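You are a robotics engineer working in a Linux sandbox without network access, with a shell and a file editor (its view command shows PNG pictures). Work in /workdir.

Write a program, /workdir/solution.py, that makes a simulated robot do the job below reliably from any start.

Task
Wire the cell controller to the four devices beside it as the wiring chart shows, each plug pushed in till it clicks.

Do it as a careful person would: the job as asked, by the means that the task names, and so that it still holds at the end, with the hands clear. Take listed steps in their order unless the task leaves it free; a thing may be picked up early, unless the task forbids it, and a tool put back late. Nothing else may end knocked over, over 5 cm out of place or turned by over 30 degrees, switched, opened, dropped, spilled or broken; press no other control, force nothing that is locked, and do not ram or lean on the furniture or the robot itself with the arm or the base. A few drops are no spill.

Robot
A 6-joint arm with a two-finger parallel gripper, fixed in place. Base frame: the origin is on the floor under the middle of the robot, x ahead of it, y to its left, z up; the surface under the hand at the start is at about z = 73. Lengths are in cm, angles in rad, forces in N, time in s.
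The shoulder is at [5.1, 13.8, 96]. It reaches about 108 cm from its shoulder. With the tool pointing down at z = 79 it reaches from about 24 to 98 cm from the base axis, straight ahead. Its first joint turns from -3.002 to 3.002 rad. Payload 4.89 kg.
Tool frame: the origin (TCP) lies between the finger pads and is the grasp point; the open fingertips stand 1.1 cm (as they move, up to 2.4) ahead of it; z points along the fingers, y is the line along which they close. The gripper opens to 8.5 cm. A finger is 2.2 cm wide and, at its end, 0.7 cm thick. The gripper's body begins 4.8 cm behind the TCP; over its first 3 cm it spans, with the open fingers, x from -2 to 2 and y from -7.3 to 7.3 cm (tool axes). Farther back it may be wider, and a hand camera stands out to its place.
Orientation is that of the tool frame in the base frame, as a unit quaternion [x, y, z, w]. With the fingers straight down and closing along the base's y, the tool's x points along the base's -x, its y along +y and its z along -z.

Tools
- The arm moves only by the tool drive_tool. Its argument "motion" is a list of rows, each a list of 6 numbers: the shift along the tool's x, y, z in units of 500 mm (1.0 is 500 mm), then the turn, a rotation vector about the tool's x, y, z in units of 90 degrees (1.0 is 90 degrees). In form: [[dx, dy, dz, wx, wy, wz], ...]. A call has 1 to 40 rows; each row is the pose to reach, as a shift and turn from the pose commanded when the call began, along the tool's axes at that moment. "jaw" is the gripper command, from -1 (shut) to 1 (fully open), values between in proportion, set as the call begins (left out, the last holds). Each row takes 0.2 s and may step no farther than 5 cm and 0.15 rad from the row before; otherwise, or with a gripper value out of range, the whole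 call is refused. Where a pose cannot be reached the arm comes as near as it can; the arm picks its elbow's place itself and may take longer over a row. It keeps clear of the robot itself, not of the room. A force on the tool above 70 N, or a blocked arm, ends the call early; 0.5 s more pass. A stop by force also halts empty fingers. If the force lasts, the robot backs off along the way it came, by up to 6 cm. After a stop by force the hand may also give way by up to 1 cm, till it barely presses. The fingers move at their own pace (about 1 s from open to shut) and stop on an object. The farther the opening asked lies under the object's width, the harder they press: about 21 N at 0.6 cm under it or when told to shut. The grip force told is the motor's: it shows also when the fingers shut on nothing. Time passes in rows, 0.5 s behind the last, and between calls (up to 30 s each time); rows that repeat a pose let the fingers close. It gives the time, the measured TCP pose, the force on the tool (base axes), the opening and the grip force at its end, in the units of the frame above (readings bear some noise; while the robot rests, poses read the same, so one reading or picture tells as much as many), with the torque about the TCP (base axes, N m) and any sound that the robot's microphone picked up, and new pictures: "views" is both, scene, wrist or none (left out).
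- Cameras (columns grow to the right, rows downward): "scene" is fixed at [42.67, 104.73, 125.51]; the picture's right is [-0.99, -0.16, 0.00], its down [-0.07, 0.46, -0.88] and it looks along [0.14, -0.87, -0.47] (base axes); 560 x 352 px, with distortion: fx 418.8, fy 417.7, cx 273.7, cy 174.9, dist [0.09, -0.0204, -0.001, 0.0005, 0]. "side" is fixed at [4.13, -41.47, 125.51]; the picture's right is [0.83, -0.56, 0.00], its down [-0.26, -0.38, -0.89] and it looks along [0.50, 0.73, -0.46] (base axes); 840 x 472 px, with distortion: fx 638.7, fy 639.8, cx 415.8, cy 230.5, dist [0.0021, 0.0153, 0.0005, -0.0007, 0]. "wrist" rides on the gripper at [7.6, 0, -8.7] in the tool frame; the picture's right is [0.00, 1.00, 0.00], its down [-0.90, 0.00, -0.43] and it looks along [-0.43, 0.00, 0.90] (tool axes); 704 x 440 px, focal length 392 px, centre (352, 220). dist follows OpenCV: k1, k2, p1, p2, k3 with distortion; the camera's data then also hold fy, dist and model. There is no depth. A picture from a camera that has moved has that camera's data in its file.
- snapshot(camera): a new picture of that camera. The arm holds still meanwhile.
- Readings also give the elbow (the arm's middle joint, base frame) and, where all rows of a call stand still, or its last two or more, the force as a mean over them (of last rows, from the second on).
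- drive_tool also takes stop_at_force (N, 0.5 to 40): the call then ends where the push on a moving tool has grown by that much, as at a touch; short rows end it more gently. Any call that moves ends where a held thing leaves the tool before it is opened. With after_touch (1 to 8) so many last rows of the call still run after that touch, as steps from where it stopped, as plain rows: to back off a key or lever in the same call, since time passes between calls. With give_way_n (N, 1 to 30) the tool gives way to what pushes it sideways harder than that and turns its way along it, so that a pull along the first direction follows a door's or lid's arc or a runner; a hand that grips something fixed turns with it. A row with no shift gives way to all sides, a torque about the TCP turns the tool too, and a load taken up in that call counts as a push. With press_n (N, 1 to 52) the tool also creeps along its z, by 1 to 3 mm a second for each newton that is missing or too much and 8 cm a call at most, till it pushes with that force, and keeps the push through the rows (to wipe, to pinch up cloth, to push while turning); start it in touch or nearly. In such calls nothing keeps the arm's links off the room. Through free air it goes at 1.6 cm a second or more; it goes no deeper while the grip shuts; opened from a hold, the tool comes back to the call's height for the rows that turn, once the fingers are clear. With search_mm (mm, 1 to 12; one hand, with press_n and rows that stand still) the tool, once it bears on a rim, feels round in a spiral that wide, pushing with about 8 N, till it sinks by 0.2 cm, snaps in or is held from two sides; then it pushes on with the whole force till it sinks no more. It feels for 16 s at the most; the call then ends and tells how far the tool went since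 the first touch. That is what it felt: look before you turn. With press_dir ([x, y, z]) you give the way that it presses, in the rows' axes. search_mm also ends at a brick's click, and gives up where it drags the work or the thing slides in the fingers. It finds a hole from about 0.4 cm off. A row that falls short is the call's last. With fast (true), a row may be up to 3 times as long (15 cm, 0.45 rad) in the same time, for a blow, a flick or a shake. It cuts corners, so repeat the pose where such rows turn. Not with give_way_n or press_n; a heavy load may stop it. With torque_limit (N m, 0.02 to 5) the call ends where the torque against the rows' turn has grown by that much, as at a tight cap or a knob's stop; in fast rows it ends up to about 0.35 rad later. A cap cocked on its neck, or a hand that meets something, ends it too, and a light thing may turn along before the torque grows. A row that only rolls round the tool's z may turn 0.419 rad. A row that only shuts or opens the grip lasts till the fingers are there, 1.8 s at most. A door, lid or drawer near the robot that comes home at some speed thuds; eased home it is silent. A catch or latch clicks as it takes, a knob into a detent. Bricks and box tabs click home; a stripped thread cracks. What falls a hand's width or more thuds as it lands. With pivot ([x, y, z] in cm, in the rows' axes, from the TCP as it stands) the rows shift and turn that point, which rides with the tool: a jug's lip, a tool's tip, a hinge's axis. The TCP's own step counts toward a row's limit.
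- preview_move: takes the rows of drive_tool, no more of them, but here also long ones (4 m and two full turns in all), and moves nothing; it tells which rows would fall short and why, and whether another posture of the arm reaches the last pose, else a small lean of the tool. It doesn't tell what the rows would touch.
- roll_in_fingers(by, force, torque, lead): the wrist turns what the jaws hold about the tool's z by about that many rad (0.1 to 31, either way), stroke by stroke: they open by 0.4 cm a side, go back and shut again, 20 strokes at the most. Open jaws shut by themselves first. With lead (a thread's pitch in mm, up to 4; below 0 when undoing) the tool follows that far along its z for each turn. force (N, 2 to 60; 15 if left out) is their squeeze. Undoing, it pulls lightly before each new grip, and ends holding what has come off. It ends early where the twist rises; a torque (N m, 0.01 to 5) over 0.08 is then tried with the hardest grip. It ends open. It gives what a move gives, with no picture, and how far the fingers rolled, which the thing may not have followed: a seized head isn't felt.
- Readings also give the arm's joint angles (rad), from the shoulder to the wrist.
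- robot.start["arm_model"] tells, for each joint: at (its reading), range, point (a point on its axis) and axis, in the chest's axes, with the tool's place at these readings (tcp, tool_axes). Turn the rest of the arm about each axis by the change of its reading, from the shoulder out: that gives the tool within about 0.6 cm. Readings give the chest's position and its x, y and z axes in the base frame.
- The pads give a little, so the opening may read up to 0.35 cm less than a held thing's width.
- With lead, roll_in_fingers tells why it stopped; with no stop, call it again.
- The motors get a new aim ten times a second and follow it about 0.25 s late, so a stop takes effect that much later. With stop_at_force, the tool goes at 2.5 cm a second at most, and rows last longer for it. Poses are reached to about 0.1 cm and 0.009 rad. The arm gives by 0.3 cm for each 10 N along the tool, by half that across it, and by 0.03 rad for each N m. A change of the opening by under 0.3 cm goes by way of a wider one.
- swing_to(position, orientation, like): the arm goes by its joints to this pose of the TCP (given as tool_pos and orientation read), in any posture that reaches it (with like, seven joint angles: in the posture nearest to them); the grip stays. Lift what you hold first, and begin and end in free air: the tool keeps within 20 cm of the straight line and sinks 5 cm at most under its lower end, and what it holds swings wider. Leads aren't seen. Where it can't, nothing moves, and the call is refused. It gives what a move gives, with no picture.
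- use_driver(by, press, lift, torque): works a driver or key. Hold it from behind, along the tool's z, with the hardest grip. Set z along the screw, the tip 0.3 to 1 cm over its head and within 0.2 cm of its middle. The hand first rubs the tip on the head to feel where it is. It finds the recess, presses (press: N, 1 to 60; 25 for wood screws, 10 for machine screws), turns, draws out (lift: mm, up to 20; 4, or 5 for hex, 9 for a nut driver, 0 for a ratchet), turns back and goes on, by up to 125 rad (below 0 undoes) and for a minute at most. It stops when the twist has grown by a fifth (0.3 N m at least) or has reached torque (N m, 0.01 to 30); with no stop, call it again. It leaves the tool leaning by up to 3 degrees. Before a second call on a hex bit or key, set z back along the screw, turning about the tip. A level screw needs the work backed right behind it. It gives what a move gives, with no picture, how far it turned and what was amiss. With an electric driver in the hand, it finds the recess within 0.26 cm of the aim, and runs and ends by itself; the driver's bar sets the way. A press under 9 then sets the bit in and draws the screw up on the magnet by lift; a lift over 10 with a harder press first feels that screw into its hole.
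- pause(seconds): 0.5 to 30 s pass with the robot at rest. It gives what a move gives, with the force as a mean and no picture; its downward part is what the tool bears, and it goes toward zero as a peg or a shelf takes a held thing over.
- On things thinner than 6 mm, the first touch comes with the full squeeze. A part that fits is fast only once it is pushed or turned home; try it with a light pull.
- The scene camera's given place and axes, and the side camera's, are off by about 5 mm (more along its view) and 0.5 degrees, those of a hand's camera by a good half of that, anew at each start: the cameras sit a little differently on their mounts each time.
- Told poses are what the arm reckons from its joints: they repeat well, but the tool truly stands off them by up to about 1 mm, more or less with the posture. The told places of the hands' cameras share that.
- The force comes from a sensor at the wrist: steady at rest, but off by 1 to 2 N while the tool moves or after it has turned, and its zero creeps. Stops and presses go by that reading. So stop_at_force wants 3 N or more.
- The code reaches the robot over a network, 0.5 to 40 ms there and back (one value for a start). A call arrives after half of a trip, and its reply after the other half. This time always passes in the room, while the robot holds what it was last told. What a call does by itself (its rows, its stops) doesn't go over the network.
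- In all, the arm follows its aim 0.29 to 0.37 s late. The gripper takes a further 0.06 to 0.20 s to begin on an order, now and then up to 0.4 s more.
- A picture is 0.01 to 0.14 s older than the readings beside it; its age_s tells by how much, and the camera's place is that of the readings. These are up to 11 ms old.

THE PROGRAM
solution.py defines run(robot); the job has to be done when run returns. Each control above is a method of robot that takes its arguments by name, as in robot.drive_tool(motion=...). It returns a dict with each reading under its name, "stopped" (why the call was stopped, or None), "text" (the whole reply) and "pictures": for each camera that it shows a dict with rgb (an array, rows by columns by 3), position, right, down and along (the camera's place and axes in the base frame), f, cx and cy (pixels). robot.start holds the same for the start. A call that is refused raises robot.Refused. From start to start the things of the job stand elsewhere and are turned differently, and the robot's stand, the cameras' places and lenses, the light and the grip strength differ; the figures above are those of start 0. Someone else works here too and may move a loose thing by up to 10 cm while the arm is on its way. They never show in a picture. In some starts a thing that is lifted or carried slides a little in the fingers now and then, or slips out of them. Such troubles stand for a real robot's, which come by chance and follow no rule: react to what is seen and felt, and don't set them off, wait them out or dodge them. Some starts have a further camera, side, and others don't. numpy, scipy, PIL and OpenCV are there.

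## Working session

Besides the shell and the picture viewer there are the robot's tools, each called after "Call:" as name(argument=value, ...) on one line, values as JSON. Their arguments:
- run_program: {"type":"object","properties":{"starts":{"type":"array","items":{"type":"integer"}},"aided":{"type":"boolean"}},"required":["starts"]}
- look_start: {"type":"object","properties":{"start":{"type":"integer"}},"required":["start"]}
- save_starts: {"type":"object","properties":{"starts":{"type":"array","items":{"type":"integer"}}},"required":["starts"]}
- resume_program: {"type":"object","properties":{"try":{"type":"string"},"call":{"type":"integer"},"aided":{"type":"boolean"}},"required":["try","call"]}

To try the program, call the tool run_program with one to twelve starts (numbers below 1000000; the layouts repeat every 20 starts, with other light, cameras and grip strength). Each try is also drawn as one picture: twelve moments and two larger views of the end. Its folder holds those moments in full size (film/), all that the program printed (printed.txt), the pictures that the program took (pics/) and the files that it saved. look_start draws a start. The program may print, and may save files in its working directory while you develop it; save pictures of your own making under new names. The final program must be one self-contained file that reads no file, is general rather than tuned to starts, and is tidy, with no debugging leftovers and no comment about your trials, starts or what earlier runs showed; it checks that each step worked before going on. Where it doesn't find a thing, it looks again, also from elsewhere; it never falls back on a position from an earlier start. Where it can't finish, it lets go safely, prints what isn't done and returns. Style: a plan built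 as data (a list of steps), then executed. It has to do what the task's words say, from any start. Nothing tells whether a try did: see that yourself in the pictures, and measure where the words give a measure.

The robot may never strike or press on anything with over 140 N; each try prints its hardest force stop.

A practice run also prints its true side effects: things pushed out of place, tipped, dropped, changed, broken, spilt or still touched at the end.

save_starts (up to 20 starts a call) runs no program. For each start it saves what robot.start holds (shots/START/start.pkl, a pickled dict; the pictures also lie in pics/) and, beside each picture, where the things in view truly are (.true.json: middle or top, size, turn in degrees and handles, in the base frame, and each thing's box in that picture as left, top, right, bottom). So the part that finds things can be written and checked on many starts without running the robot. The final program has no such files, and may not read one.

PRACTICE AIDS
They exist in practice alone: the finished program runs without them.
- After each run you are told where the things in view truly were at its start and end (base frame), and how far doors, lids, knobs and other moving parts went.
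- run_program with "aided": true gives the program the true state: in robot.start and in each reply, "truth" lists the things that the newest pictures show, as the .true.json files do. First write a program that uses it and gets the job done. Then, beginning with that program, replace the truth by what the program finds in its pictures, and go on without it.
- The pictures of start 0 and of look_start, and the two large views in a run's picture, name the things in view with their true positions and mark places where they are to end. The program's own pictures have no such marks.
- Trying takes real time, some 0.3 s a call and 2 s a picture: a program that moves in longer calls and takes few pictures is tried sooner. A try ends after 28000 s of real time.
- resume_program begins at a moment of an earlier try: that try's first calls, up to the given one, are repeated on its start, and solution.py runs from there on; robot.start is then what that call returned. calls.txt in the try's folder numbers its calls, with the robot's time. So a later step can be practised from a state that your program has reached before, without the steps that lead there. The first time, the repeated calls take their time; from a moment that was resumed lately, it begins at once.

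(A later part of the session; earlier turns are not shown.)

View /workdir/v/m1.png

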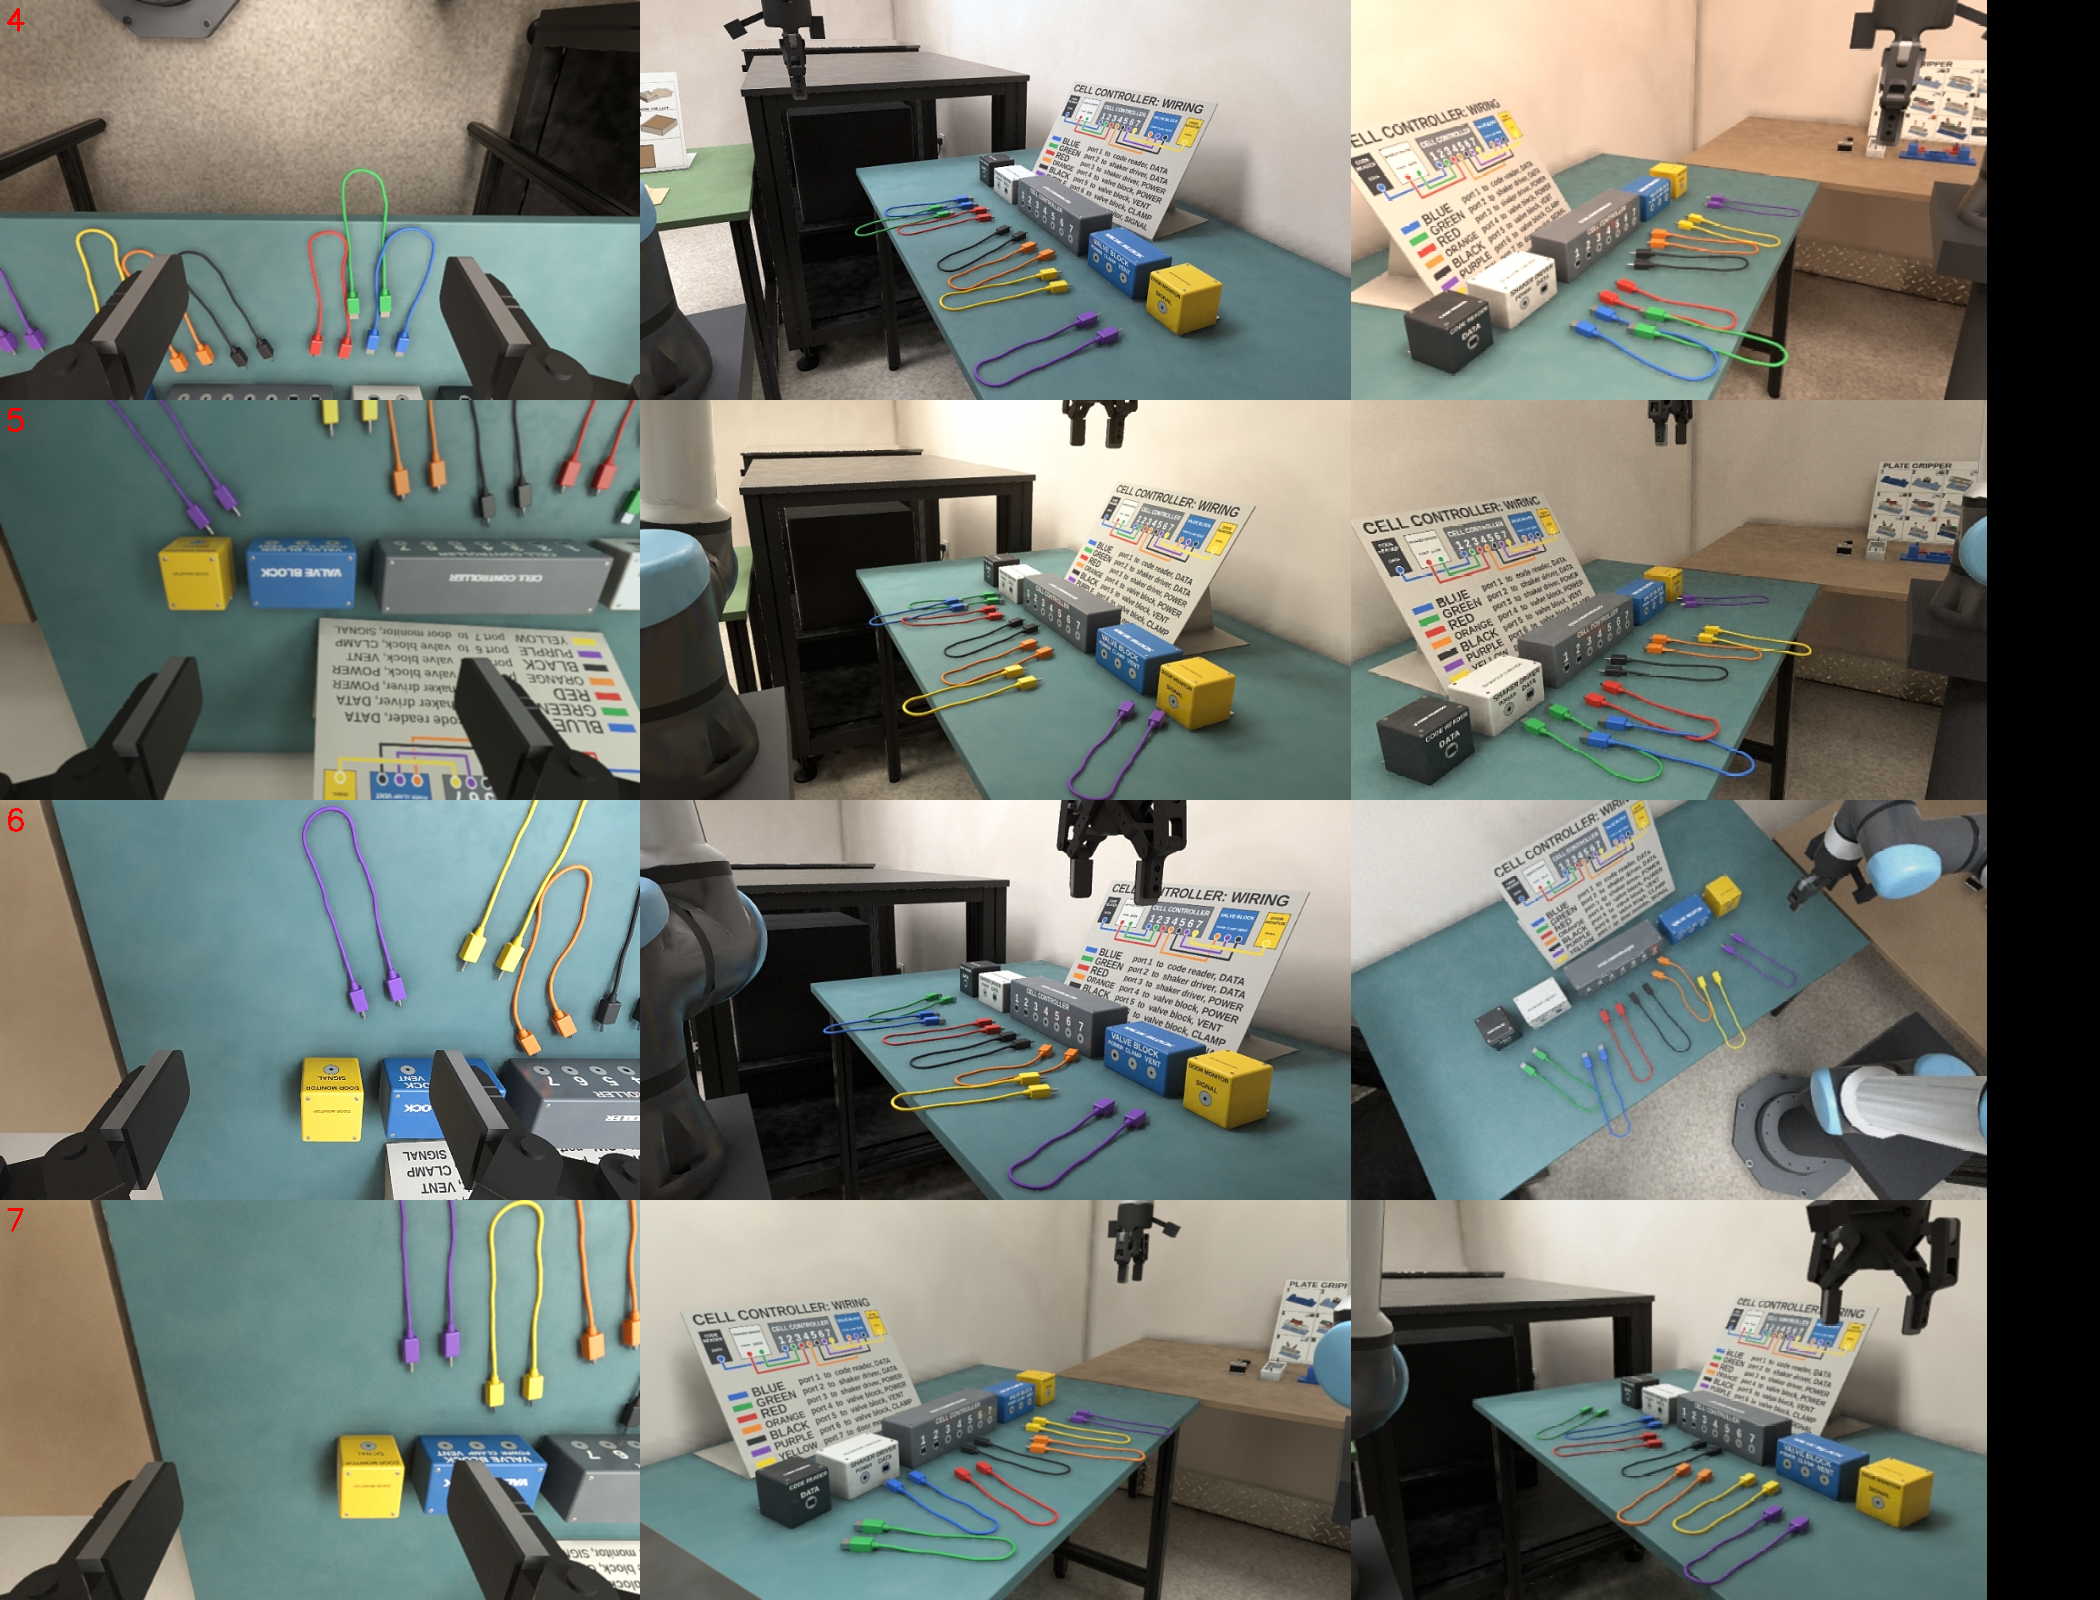

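View /workdir/v/m2.png

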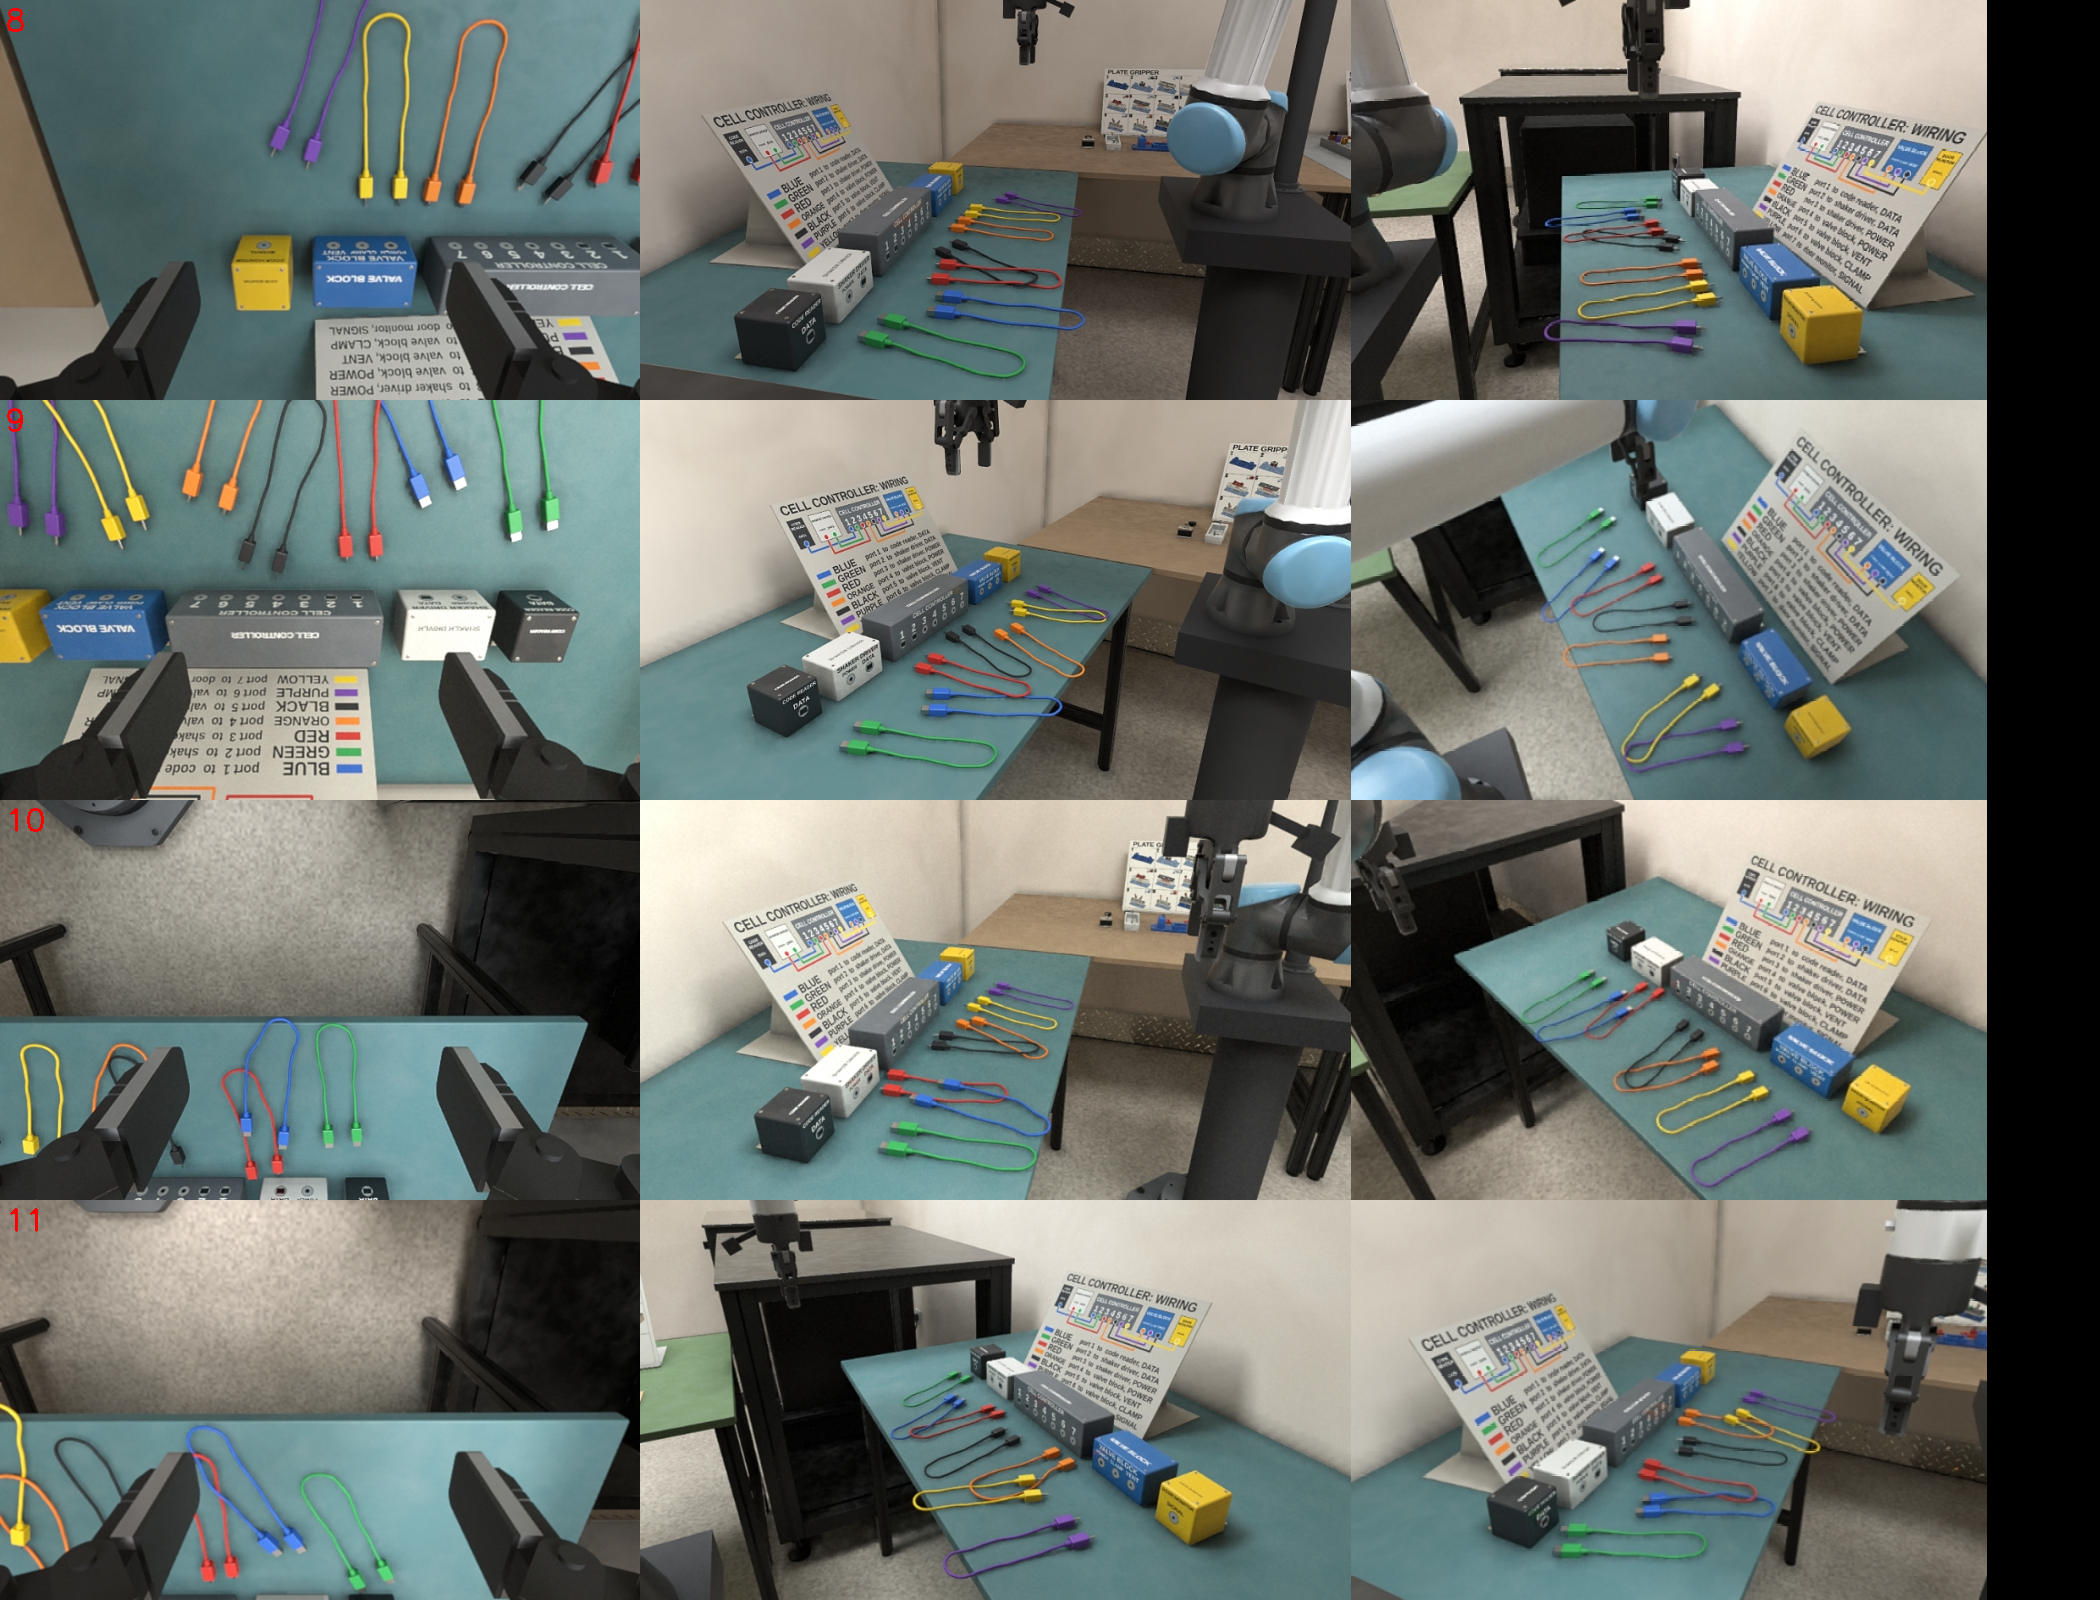

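View /workdir/v/m3.png

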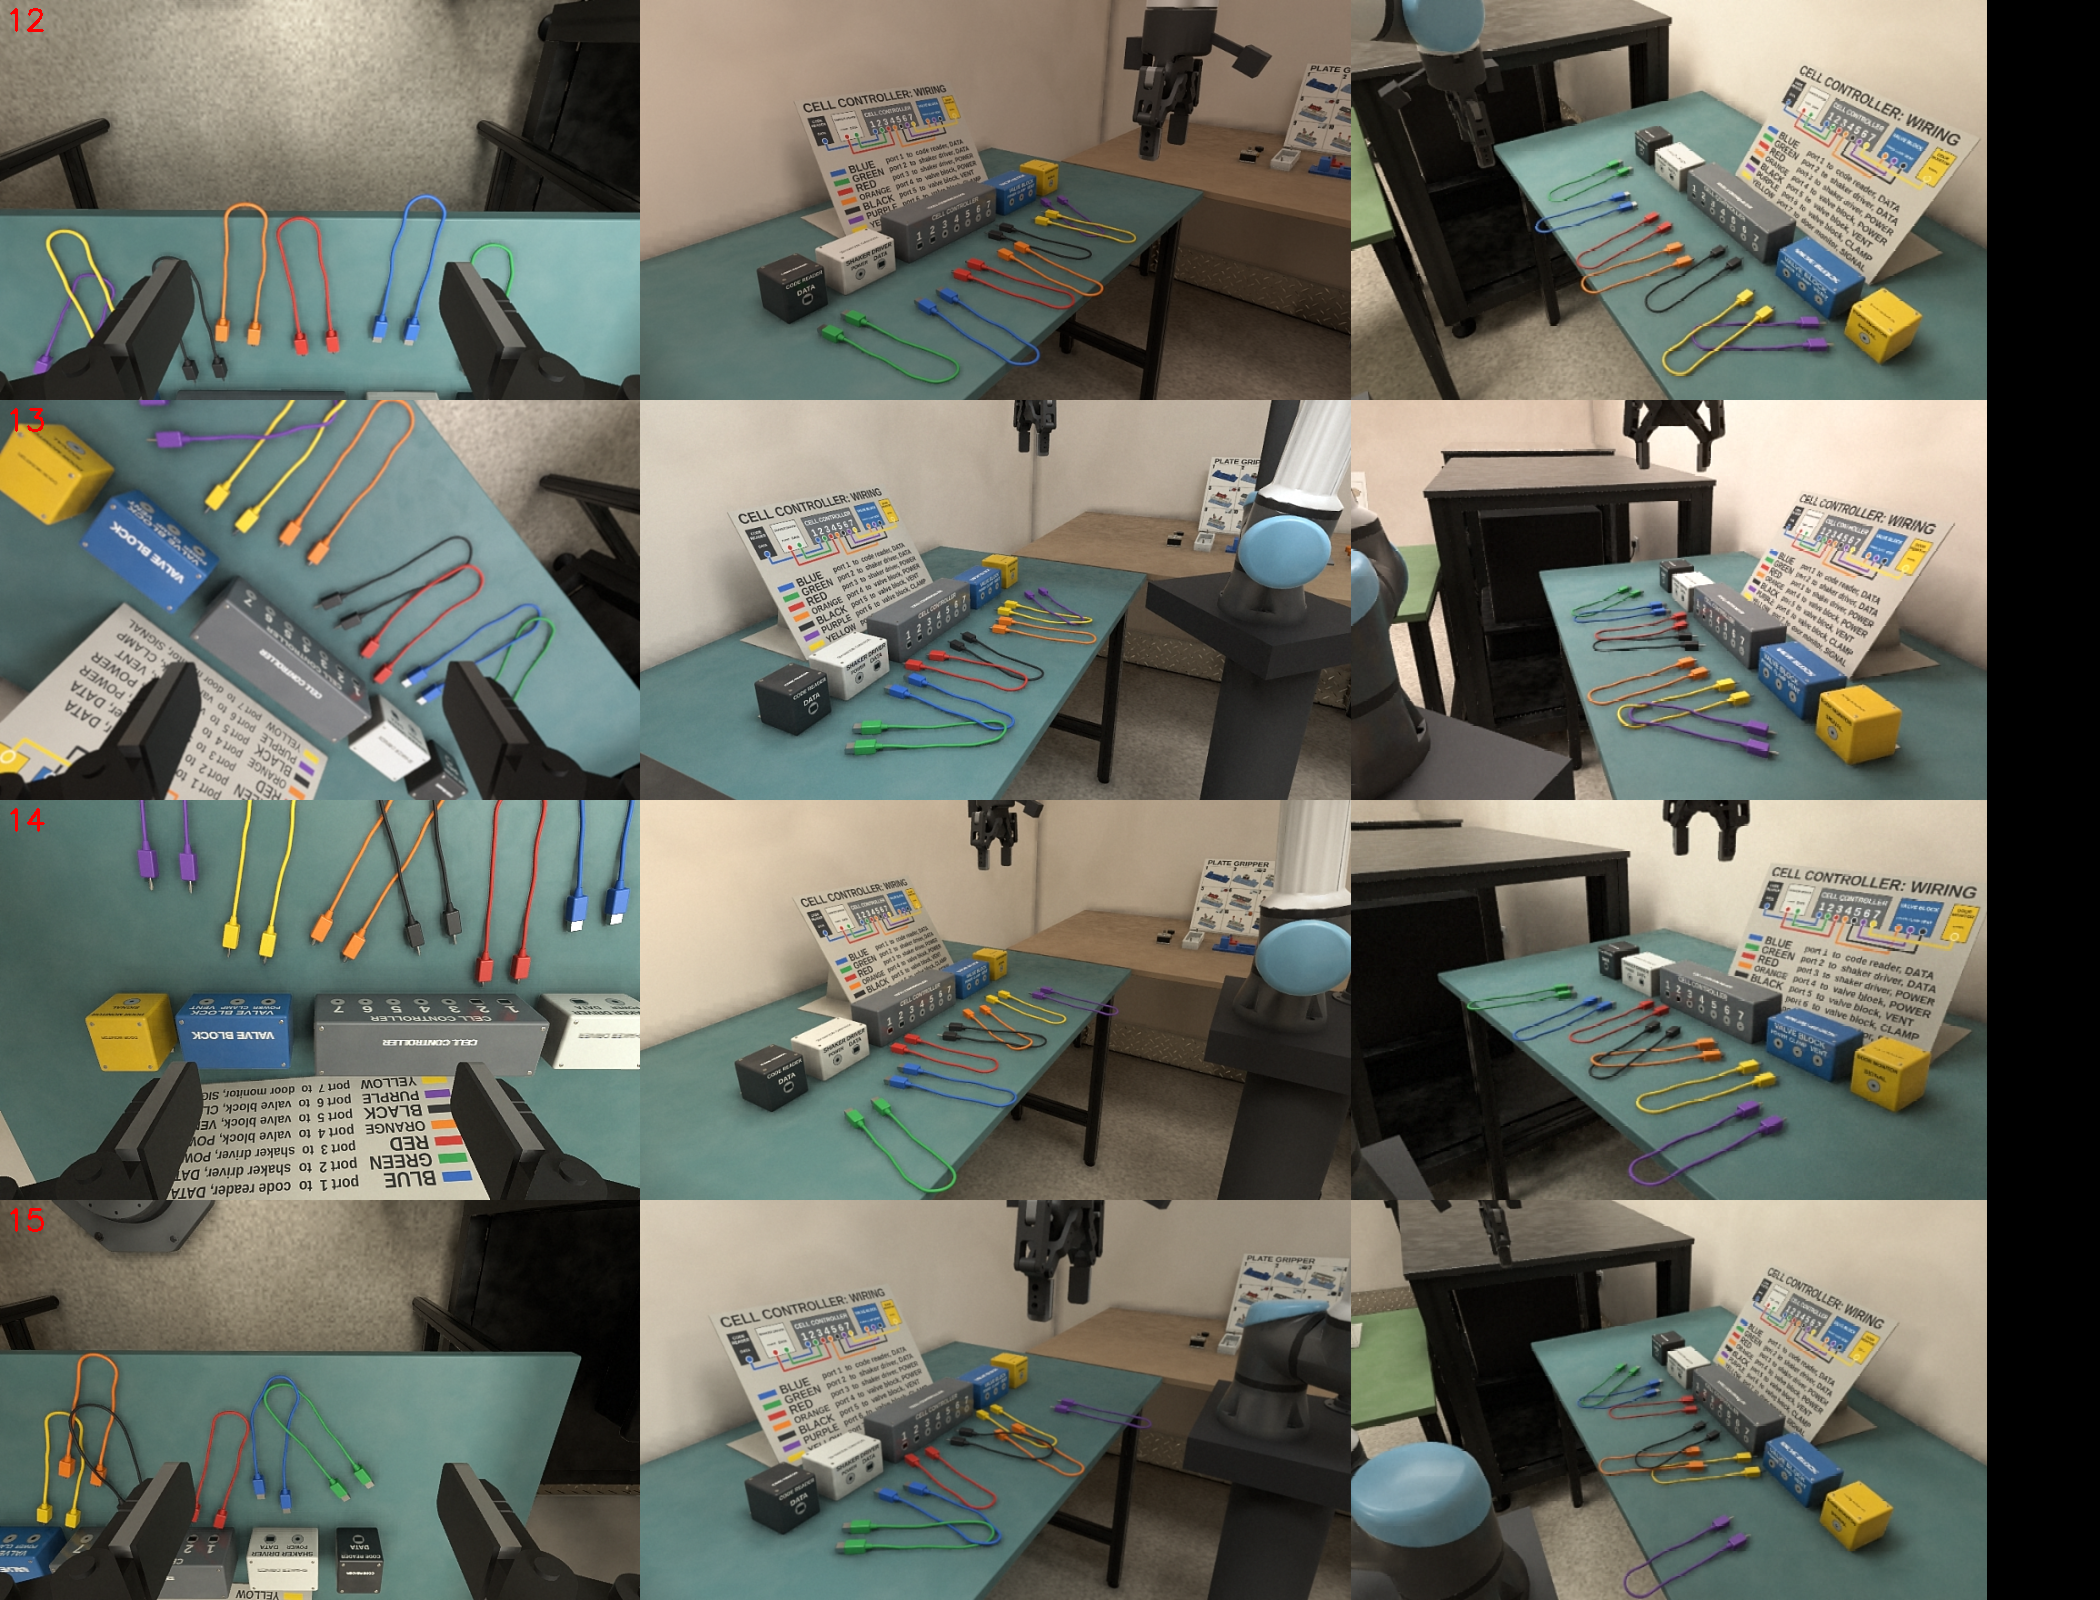

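View /workdir/v/m4.png

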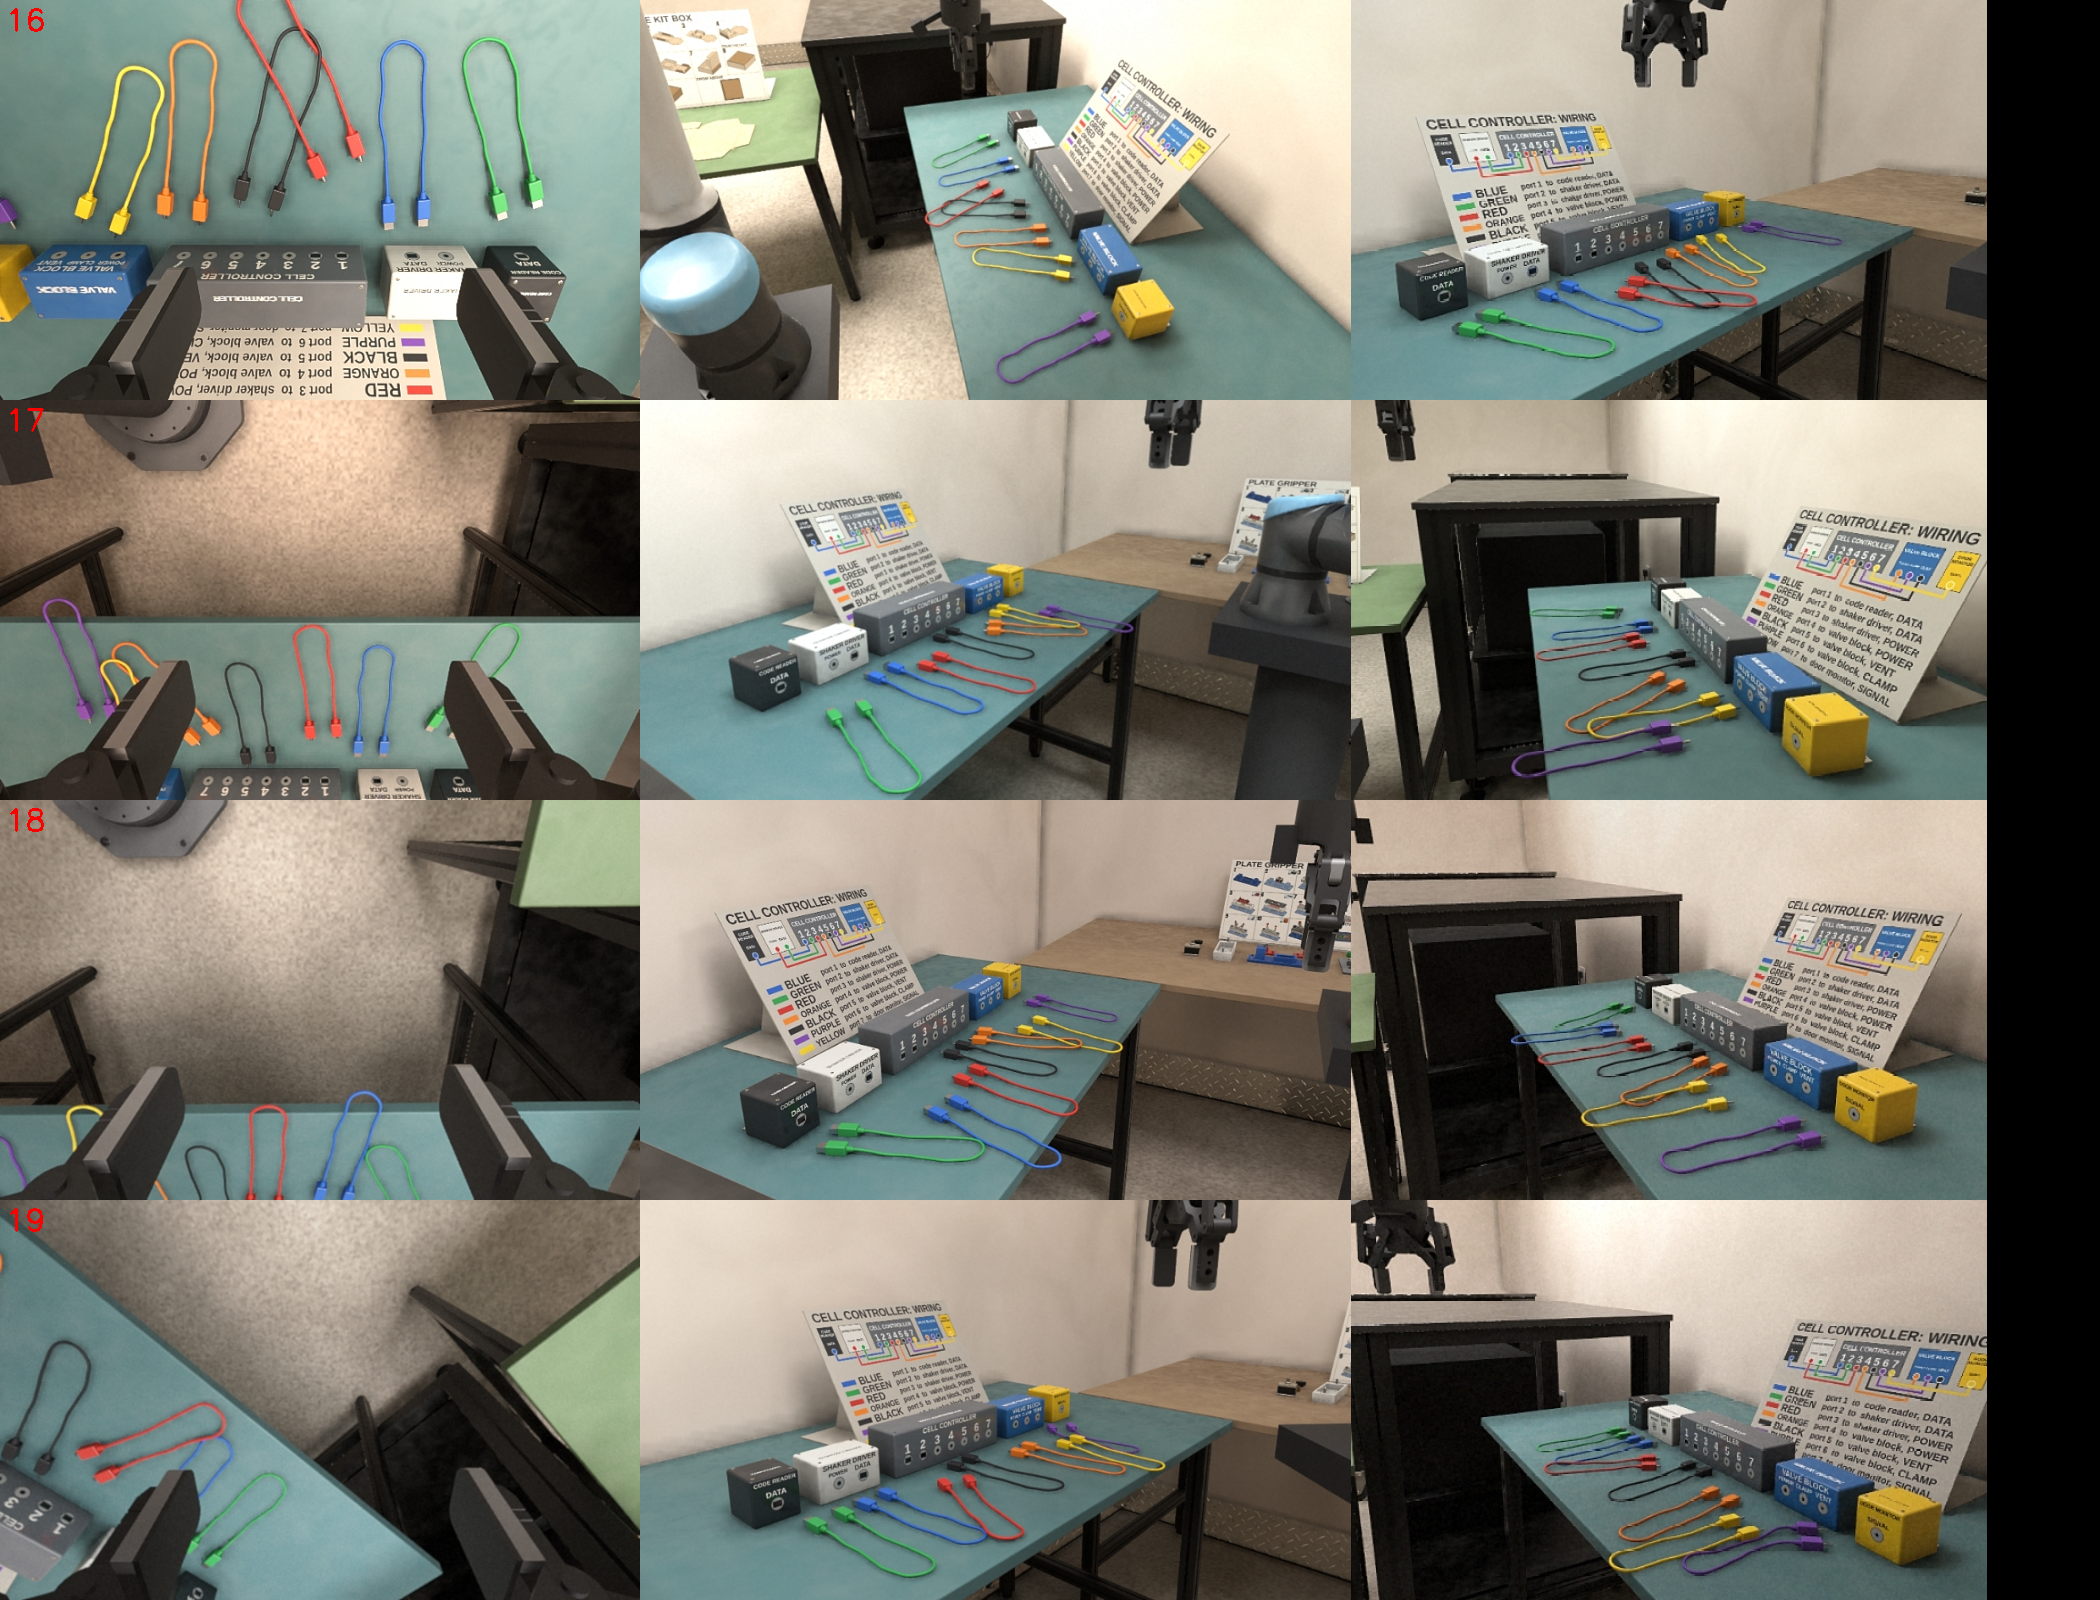

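```bash
cd /workdir; python3 -c "
import json,glob,collections
names=collections.Counter()
for s in range(20):
    th={}
    for c in ['scene','side','wrist']:
        for t in json.load(open(f'shots/{s}/pics/000_{c}.true.json'))['things']:
            th[(t['name'],tuple(t['centre']))]=t
    for k in th: names[k[0]]+=1
    print(s,len(th))
    if s in (1,4,13,19,18):
        for t in th.values():
            if 'lead' not in t['name']: print('   ',{k:v for k,v in t.items() if k!='box'})
print(names)
"
```

```text
0 16
1 16
    {'name': 'blue plug', 'centre': [71.1, 47.1, 73.7], 'size': [1.6, 1.4, 5.0], 'yaw': -57.0, 'tilt': 90, 'foot_top_z': [73.0, 74.4]}
    {'name': 'blue plug', 'centre': [73.4, 43.4, 73.7], 'size': [1.6, 1.4, 5.0], 'yaw': -58.0, 'tilt': 90, 'foot_top_z': [73.0, 74.4]}
    {'name': 'green plug', 'centre': [64.0, 50.3, 73.7], 'size': [1.6, 1.4, 5.0], 'yaw': -102.0, 'tilt': 90, 'foot_top_z': [73.0, 74.4]}
    {'name': 'green plug', 'centre': [63.1, 46.0, 73.7], 'size': [1.6, 1.4, 5.0], 'yaw': -102.0, 'tilt': 90, 'foot_top_z': [73.0, 74.4]}
    {'name': 'red plug', 'centre': [69.3, 37.5, 73.7], 'size': [1.6, 1.4, 4.6], 'yaw': -86.0, 'tilt': 89, 'foot_top_z': [73.0, 74.5]}
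    {'name': 'red plug', 'centre': [69.6, 33.1, 73.7], 'size': [1.6, 1.4, 4.6], 'yaw': -87.0, 'tilt': 90, 'foot_top_z': [73.0, 74.4]}
    {'name': 'orange plug', 'centre': [71.2, 16.4, 73.7], 'size': [1.6, 1.4, 4.6], 'yaw': -67.0, 'tilt': 90, 'foot_top_z': [73.0, 74.4]}
    {'name': 'orange plug', 'centre': [72.9, 12.4, 73.7], 'size': [1.6, 1.4, 4.6], 'yaw': -67.0, 'tilt': 90, 'foot_top_z': [73.0, 74.4]}
    {'name': 'black plug', 'centre': [70.5, 27.9, 73.7], 'size': [1.6, 1.4, 5.1], 'yaw': -84.0, 'tilt': 90, 'foot_top_z': [73.0, 74.4]}
    {'name': 'black plug', 'centre': [71.0, 23.5, 73.7], 'size': [1.6, 1.4, 5.1], 'yaw': -84.0, 'tilt': 90, 'foot_top_z': [73.0, 74.4]}
2 16
3 16
4 16
    {'name': 'blue plug', 'centre': [61.6, 53.4, 73.7], 'size': [1.6, 1.4, 5.0], 'yaw': -96.0, 'tilt': 90, 'foot_top_z': [73.0, 74.4]}
    {'name': 'blue plug', 'centre': [61.2, 49.0, 73.7], 'size': [1.6, 1.4, 5.0], 'yaw': -96.0, 'tilt': 90, 'foot_top_z': [73.0, 74.4]}
    {'name': 'green plug', 'centre': [53.9, 50.2, 73.7], 'size': [1.6, 1.4, 5.0], 'yaw': -84.0, 'tilt': 90, 'foot_top_z': [73.0, 74.4]}
    {'name': 'green plug', 'centre': [54.3, 45.8, 73.7], 'size': [1.6, 1.4, 5.0], 'yaw': -84.0, 'tilt': 90, 'foot_top_z': [73.0, 74.4]}
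    {'name': 'red plug', 'centre': [62.8, 45.0, 73.7], 'size': [1.6, 1.4, 4.6], 'yaw': -99.0, 'tilt': 90, 'foot_top_z': [73.0, 74.4]}
    {'name': 'red plug', 'centre': [62.1, 40.7, 73.7], 'size': [1.6, 1.4, 4.6], 'yaw': -99.0, 'tilt': 90, 'foot_top_z': [73.0, 74.4]}
    {'name': 'orange plug', 'centre': [64.4, 23.9, 73.7], 'size': [1.6, 1.4, 4.6], 'yaw': -74.0, 'tilt': 90, 'foot_top_z': [73.0, 74.4]}
    {'name': 'orange plug', 'centre': [66.0, 19.7, 73.7], 'size': [1.6, 1.4, 4.6], 'yaw': -76.0, 'tilt': 90, 'foot_top_z': [73.0, 74.4]}
    {'name': 'black plug', 'centre': [63.3, 33.2, 73.7], 'size': [1.6, 1.4, 5.1], 'yaw': -67.0, 'tilt': 90, 'foot_top_z': [73.0, 74.4]}
    {'name': 'black plug', 'centre': [65.1, 29.1, 73.7], 'size': [1.6, 1.4, 5.1], 'yaw': -67.0, 'tilt': 90, 'foot_top_z': [73.0, 74.4]}
5 16
6 16
7 16
8 16
9 16
10 16
11 16
12 16
13 16
    {'name': 'blue plug', 'centre': [76.1, -2.4, 73.7], 'size': [1.6, 1.4, 5.0], 'yaw': -136.0, 'tilt': 90, 'foot_top_z': [73.0, 74.4]}
    {'name': 'blue plug', 'centre': [72.7, -5.2, 73.7], 'size': [1.6, 1.4, 5.0], 'yaw': -140.0, 'tilt': 90, 'foot_top_z': [73.0, 74.4]}
    {'name': 'green plug', 'centre': [82.3, 10.3, 73.7], 'size': [1.6, 1.4, 5.0], 'yaw': -103.0, 'tilt': 90, 'foot_top_z': [73.0, 74.4]}
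    {'name': 'green plug', 'centre': [81.2, 6.1, 73.7], 'size': [1.6, 1.4, 5.0], 'yaw': -103.0, 'tilt': 90, 'foot_top_z': [73.0, 74.4]}
    {'name': 'red plug', 'centre': [72.2, -10.4, 73.7], 'size': [1.6, 1.4, 4.6], 'yaw': -126.0, 'tilt': 90, 'foot_top_z': [73.0, 74.4]}
    {'name': 'red plug', 'centre': [67.4, -12.6, 73.7], 'size': [1.6, 1.4, 4.6], 'yaw': -121.0, 'tilt': 90, 'foot_top_z': [73.0, 74.4]}
    {'name': 'orange plug', 'centre': [52.7, -20.3, 73.7], 'size': [1.6, 1.4, 4.6], 'yaw': -126.0, 'tilt': 90, 'foot_top_z': [73.0, 74.4]}
    {'name': 'orange plug', 'centre': [50.1, -23.8, 73.7], 'size': [1.6, 1.4, 4.6], 'yaw': -126.0, 'tilt': 90, 'foot_top_z': [73.0, 74.4]}
    {'name': 'black plug', 'centre': [63.0, -15.8, 73.7], 'size': [1.6, 1.4, 5.1], 'yaw': -151.0, 'tilt': 90, 'foot_top_z': [73.0, 74.4]}
    {'name': 'black plug', 'centre': [59.8, -18.6, 73.7], 'size': [1.6, 1.4, 5.1], 'yaw': -155.0, 'tilt': 90, 'foot_top_z': [73.0, 74.4]}
14 16
15 16
16 16
17 16
18 16
    {'name': 'blue plug', 'centre': [67.7, 51.1, 73.7], 'size': [1.6, 1.4, 5.0], 'yaw': -103.0, 'tilt': 90, 'foot_top_z': [73.0, 74.4]}
    {'name': 'blue plug', 'centre': [66.7, 46.8, 73.7], 'size': [1.6, 1.4, 5.0], 'yaw': -103.0, 'tilt': 90, 'foot_top_z': [73.0, 74.4]}
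    {'name': 'green plug', 'centre': [74.9, 64.6, 73.7], 'size': [1.6, 1.4, 5.0], 'yaw': -68.0, 'tilt': 90, 'foot_top_z': [73.0, 74.4]}
    {'name': 'green plug', 'centre': [76.5, 60.5, 73.7], 'size': [1.6, 1.4, 5.0], 'yaw': -68.0, 'tilt': 90, 'foot_top_z': [73.0, 74.4]}
    {'name': 'red plug', 'centre': [69.7, 40.2, 73.7], 'size': [1.6, 1.4, 4.6], 'yaw': -96.0, 'tilt': 90, 'foot_top_z': [73.0, 74.4]}
    {'name': 'red plug', 'centre': [69.3, 35.8, 73.7], 'size': [1.6, 1.4, 4.6], 'yaw': -96.0, 'tilt': 90, 'foot_top_z': [73.0, 74.4]}
    {'name': 'orange plug', 'centre': [75.4, 24.4, 73.7], 'size': [1.6, 1.4, 4.6], 'yaw': -74.0, 'tilt': 90, 'foot_top_z': [73.0, 74.4]}
    {'name': 'orange plug', 'centre': [76.4, 20.1, 73.7], 'size': [1.6, 1.4, 4.6], 'yaw': -75.0, 'tilt': 90, 'foot_top_z': [73.0, 74.4]}
    {'name': 'black plug', 'centre': [76.9, 32.5, 73.7], 'size': [1.6, 1.4, 5.1], 'yaw': -88.0, 'tilt': 90, 'foot_top_z': [73.0, 74.4]}
    {'name': 'black plug', 'centre': [77.1, 28.1, 73.7], 'size': [1.6, 1.4, 5.1], 'yaw': -88.0, 'tilt': 90, 'foot_top_z': [73.0, 74.4]}
19 16
    {'name': 'blue plug', 'centre': [88.0, -5.4, 73.7], 'size': [1.6, 1.4, 5.0], 'yaw': -128.0, 'tilt': 90, 'foot_top_z': [73.0, 74.4]}
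    {'name': 'blue plug', 'centre': [85.4, -8.9, 73.7], 'size': [1.6, 1.4, 5.0], 'yaw': -133.0, 'tilt': 90, 'foot_top_z': [73.0, 74.4]}
    {'name': 'green plug', 'centre': [93.6, 0.9, 73.7], 'size': [1.6, 1.4, 5.0], 'yaw': -134.0, 'tilt': 90, 'foot_top_z': [73.0, 74.4]}
    {'name': 'green plug', 'centre': [90.5, -2.3, 73.7], 'size': [1.6, 1.4, 5.0], 'yaw': -134.0, 'tilt': 90, 'foot_top_z': [73.0, 74.4]}
    {'name': 'red plug', 'centre': [76.5, -12.0, 73.7], 'size': [1.6, 1.4, 4.6], 'yaw': -156.0, 'tilt': 90, 'foot_top_z': [73.0, 74.4]}
    {'name': 'red plug', 'centre': [72.5, -13.3, 73.7], 'size': [1.6, 1.4, 4.6], 'yaw': -164.0, 'tilt': 90, 'foot_top_z': [73.0, 74.4]}
    {'name': 'orange plug', 'centre': [63.0, -26.7, 73.7], 'size': [1.6, 1.4, 4.6], 'yaw': -124.0, 'tilt': 90, 'foot_top_z': [73.0, 74.4]}
    {'name': 'orange plug', 'centre': [60.6, -30.3, 73.7], 'size': [1.6, 1.4, 4.6], 'yaw': -124.0, 'tilt': 90, 'foot_top_z': [73.0, 74.4]}
    {'name': 'black plug', 'centre': [75.1, -20.5, 73.7], 'size': [1.6, 1.4, 5.1], 'yaw': -126.0, 'tilt': 90, 'foot_top_z': [73.0, 74.4]}
    {'name': 'black plug', 'centre': [72.5, -24.1, 73.7], 'size': [1.6, 1.4, 5.1], 'yaw': -126.0, 'tilt': 90, 'foot_top_z': [73.0, 74.4]}
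Counter({'blue plug': 40, 'green plug': 40, 'red plug': 40, 'orange plug': 40, 'black plug': 40, 'blue lead': 20, 'green lead': 20, 'red lead': 20, 'orange lead': 20, 'black lead': 20, 'purple lead': 20})
```

```bash
cd /workdir; cat > solution.py <<'E'
import numpy as np, time
from scipy.spatial.transform import Rotation as Rot, Slerp

def orient(yaw, tilt):
    R0 = np.diag([-1., 1., -1.])
    return Rot.from_euler('z', yaw).as_matrix() @ Rot.from_euler('y', -tilt).as_matrix() @ R0

class Arm:
    def __init__(s, robot):
        s.r = robot; s.last = robot.start
    def pose(s):
        return np.array(s.last['tool_pos']), Rot.from_quat(s.last['orientation']).as_matrix()
    def go(s, p, R, **kw):
        p0, R0 = s.pose()
        d = R0.T @ (np.array(p) - p0); w = Rot.from_matrix(R0.T @ R).as_rotvec()
        n = int(max(np.linalg.norm(d) / 3.5, np.linalg.norm(w) / 0.11)) + 1
        rows = [list(d * k / n / 50) + list(w * k / n / (np.pi / 2)) for k in range(1, n + 1)]
        t = time.time()
        s.last = s.r.drive_tool(motion=rows, **kw)
        print('go', np.round(p, 2), n, 'real', round(time.time() - t, 2)); print(s.last['text'])
        return s.last

def run(robot):
    a = Arm(robot)
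    d = np.radians
    a.go([62, 25, 112], orient(0, d(35)), views='wrist', jaw=1)
    a.go([58, 25, 100], orient(0, 0), views='wrist')
    for y in [50, 38, 24, 8, -5]:
        a.go([62, y, 83], orient(0, d(25)), views='wrist')
    a.go([62, -5, 88], orient(0, d(0)), views='wrist')
    for y in [-3, 8, 22, 31, 40, 49]:
        a.go([60, y, 79], orient(0, d(-15)), views='wrist')
    a.go([55, 49, 85], orient(0, d(0)), views='wrist', jaw=-0.5)
    a.go([55, 49, 85], orient(0, d(0)), views='both', jaw=-1)
    print({k: v for k, v in a.last.items() if k != 'pictures'})
E
```

```text
(no output)
```

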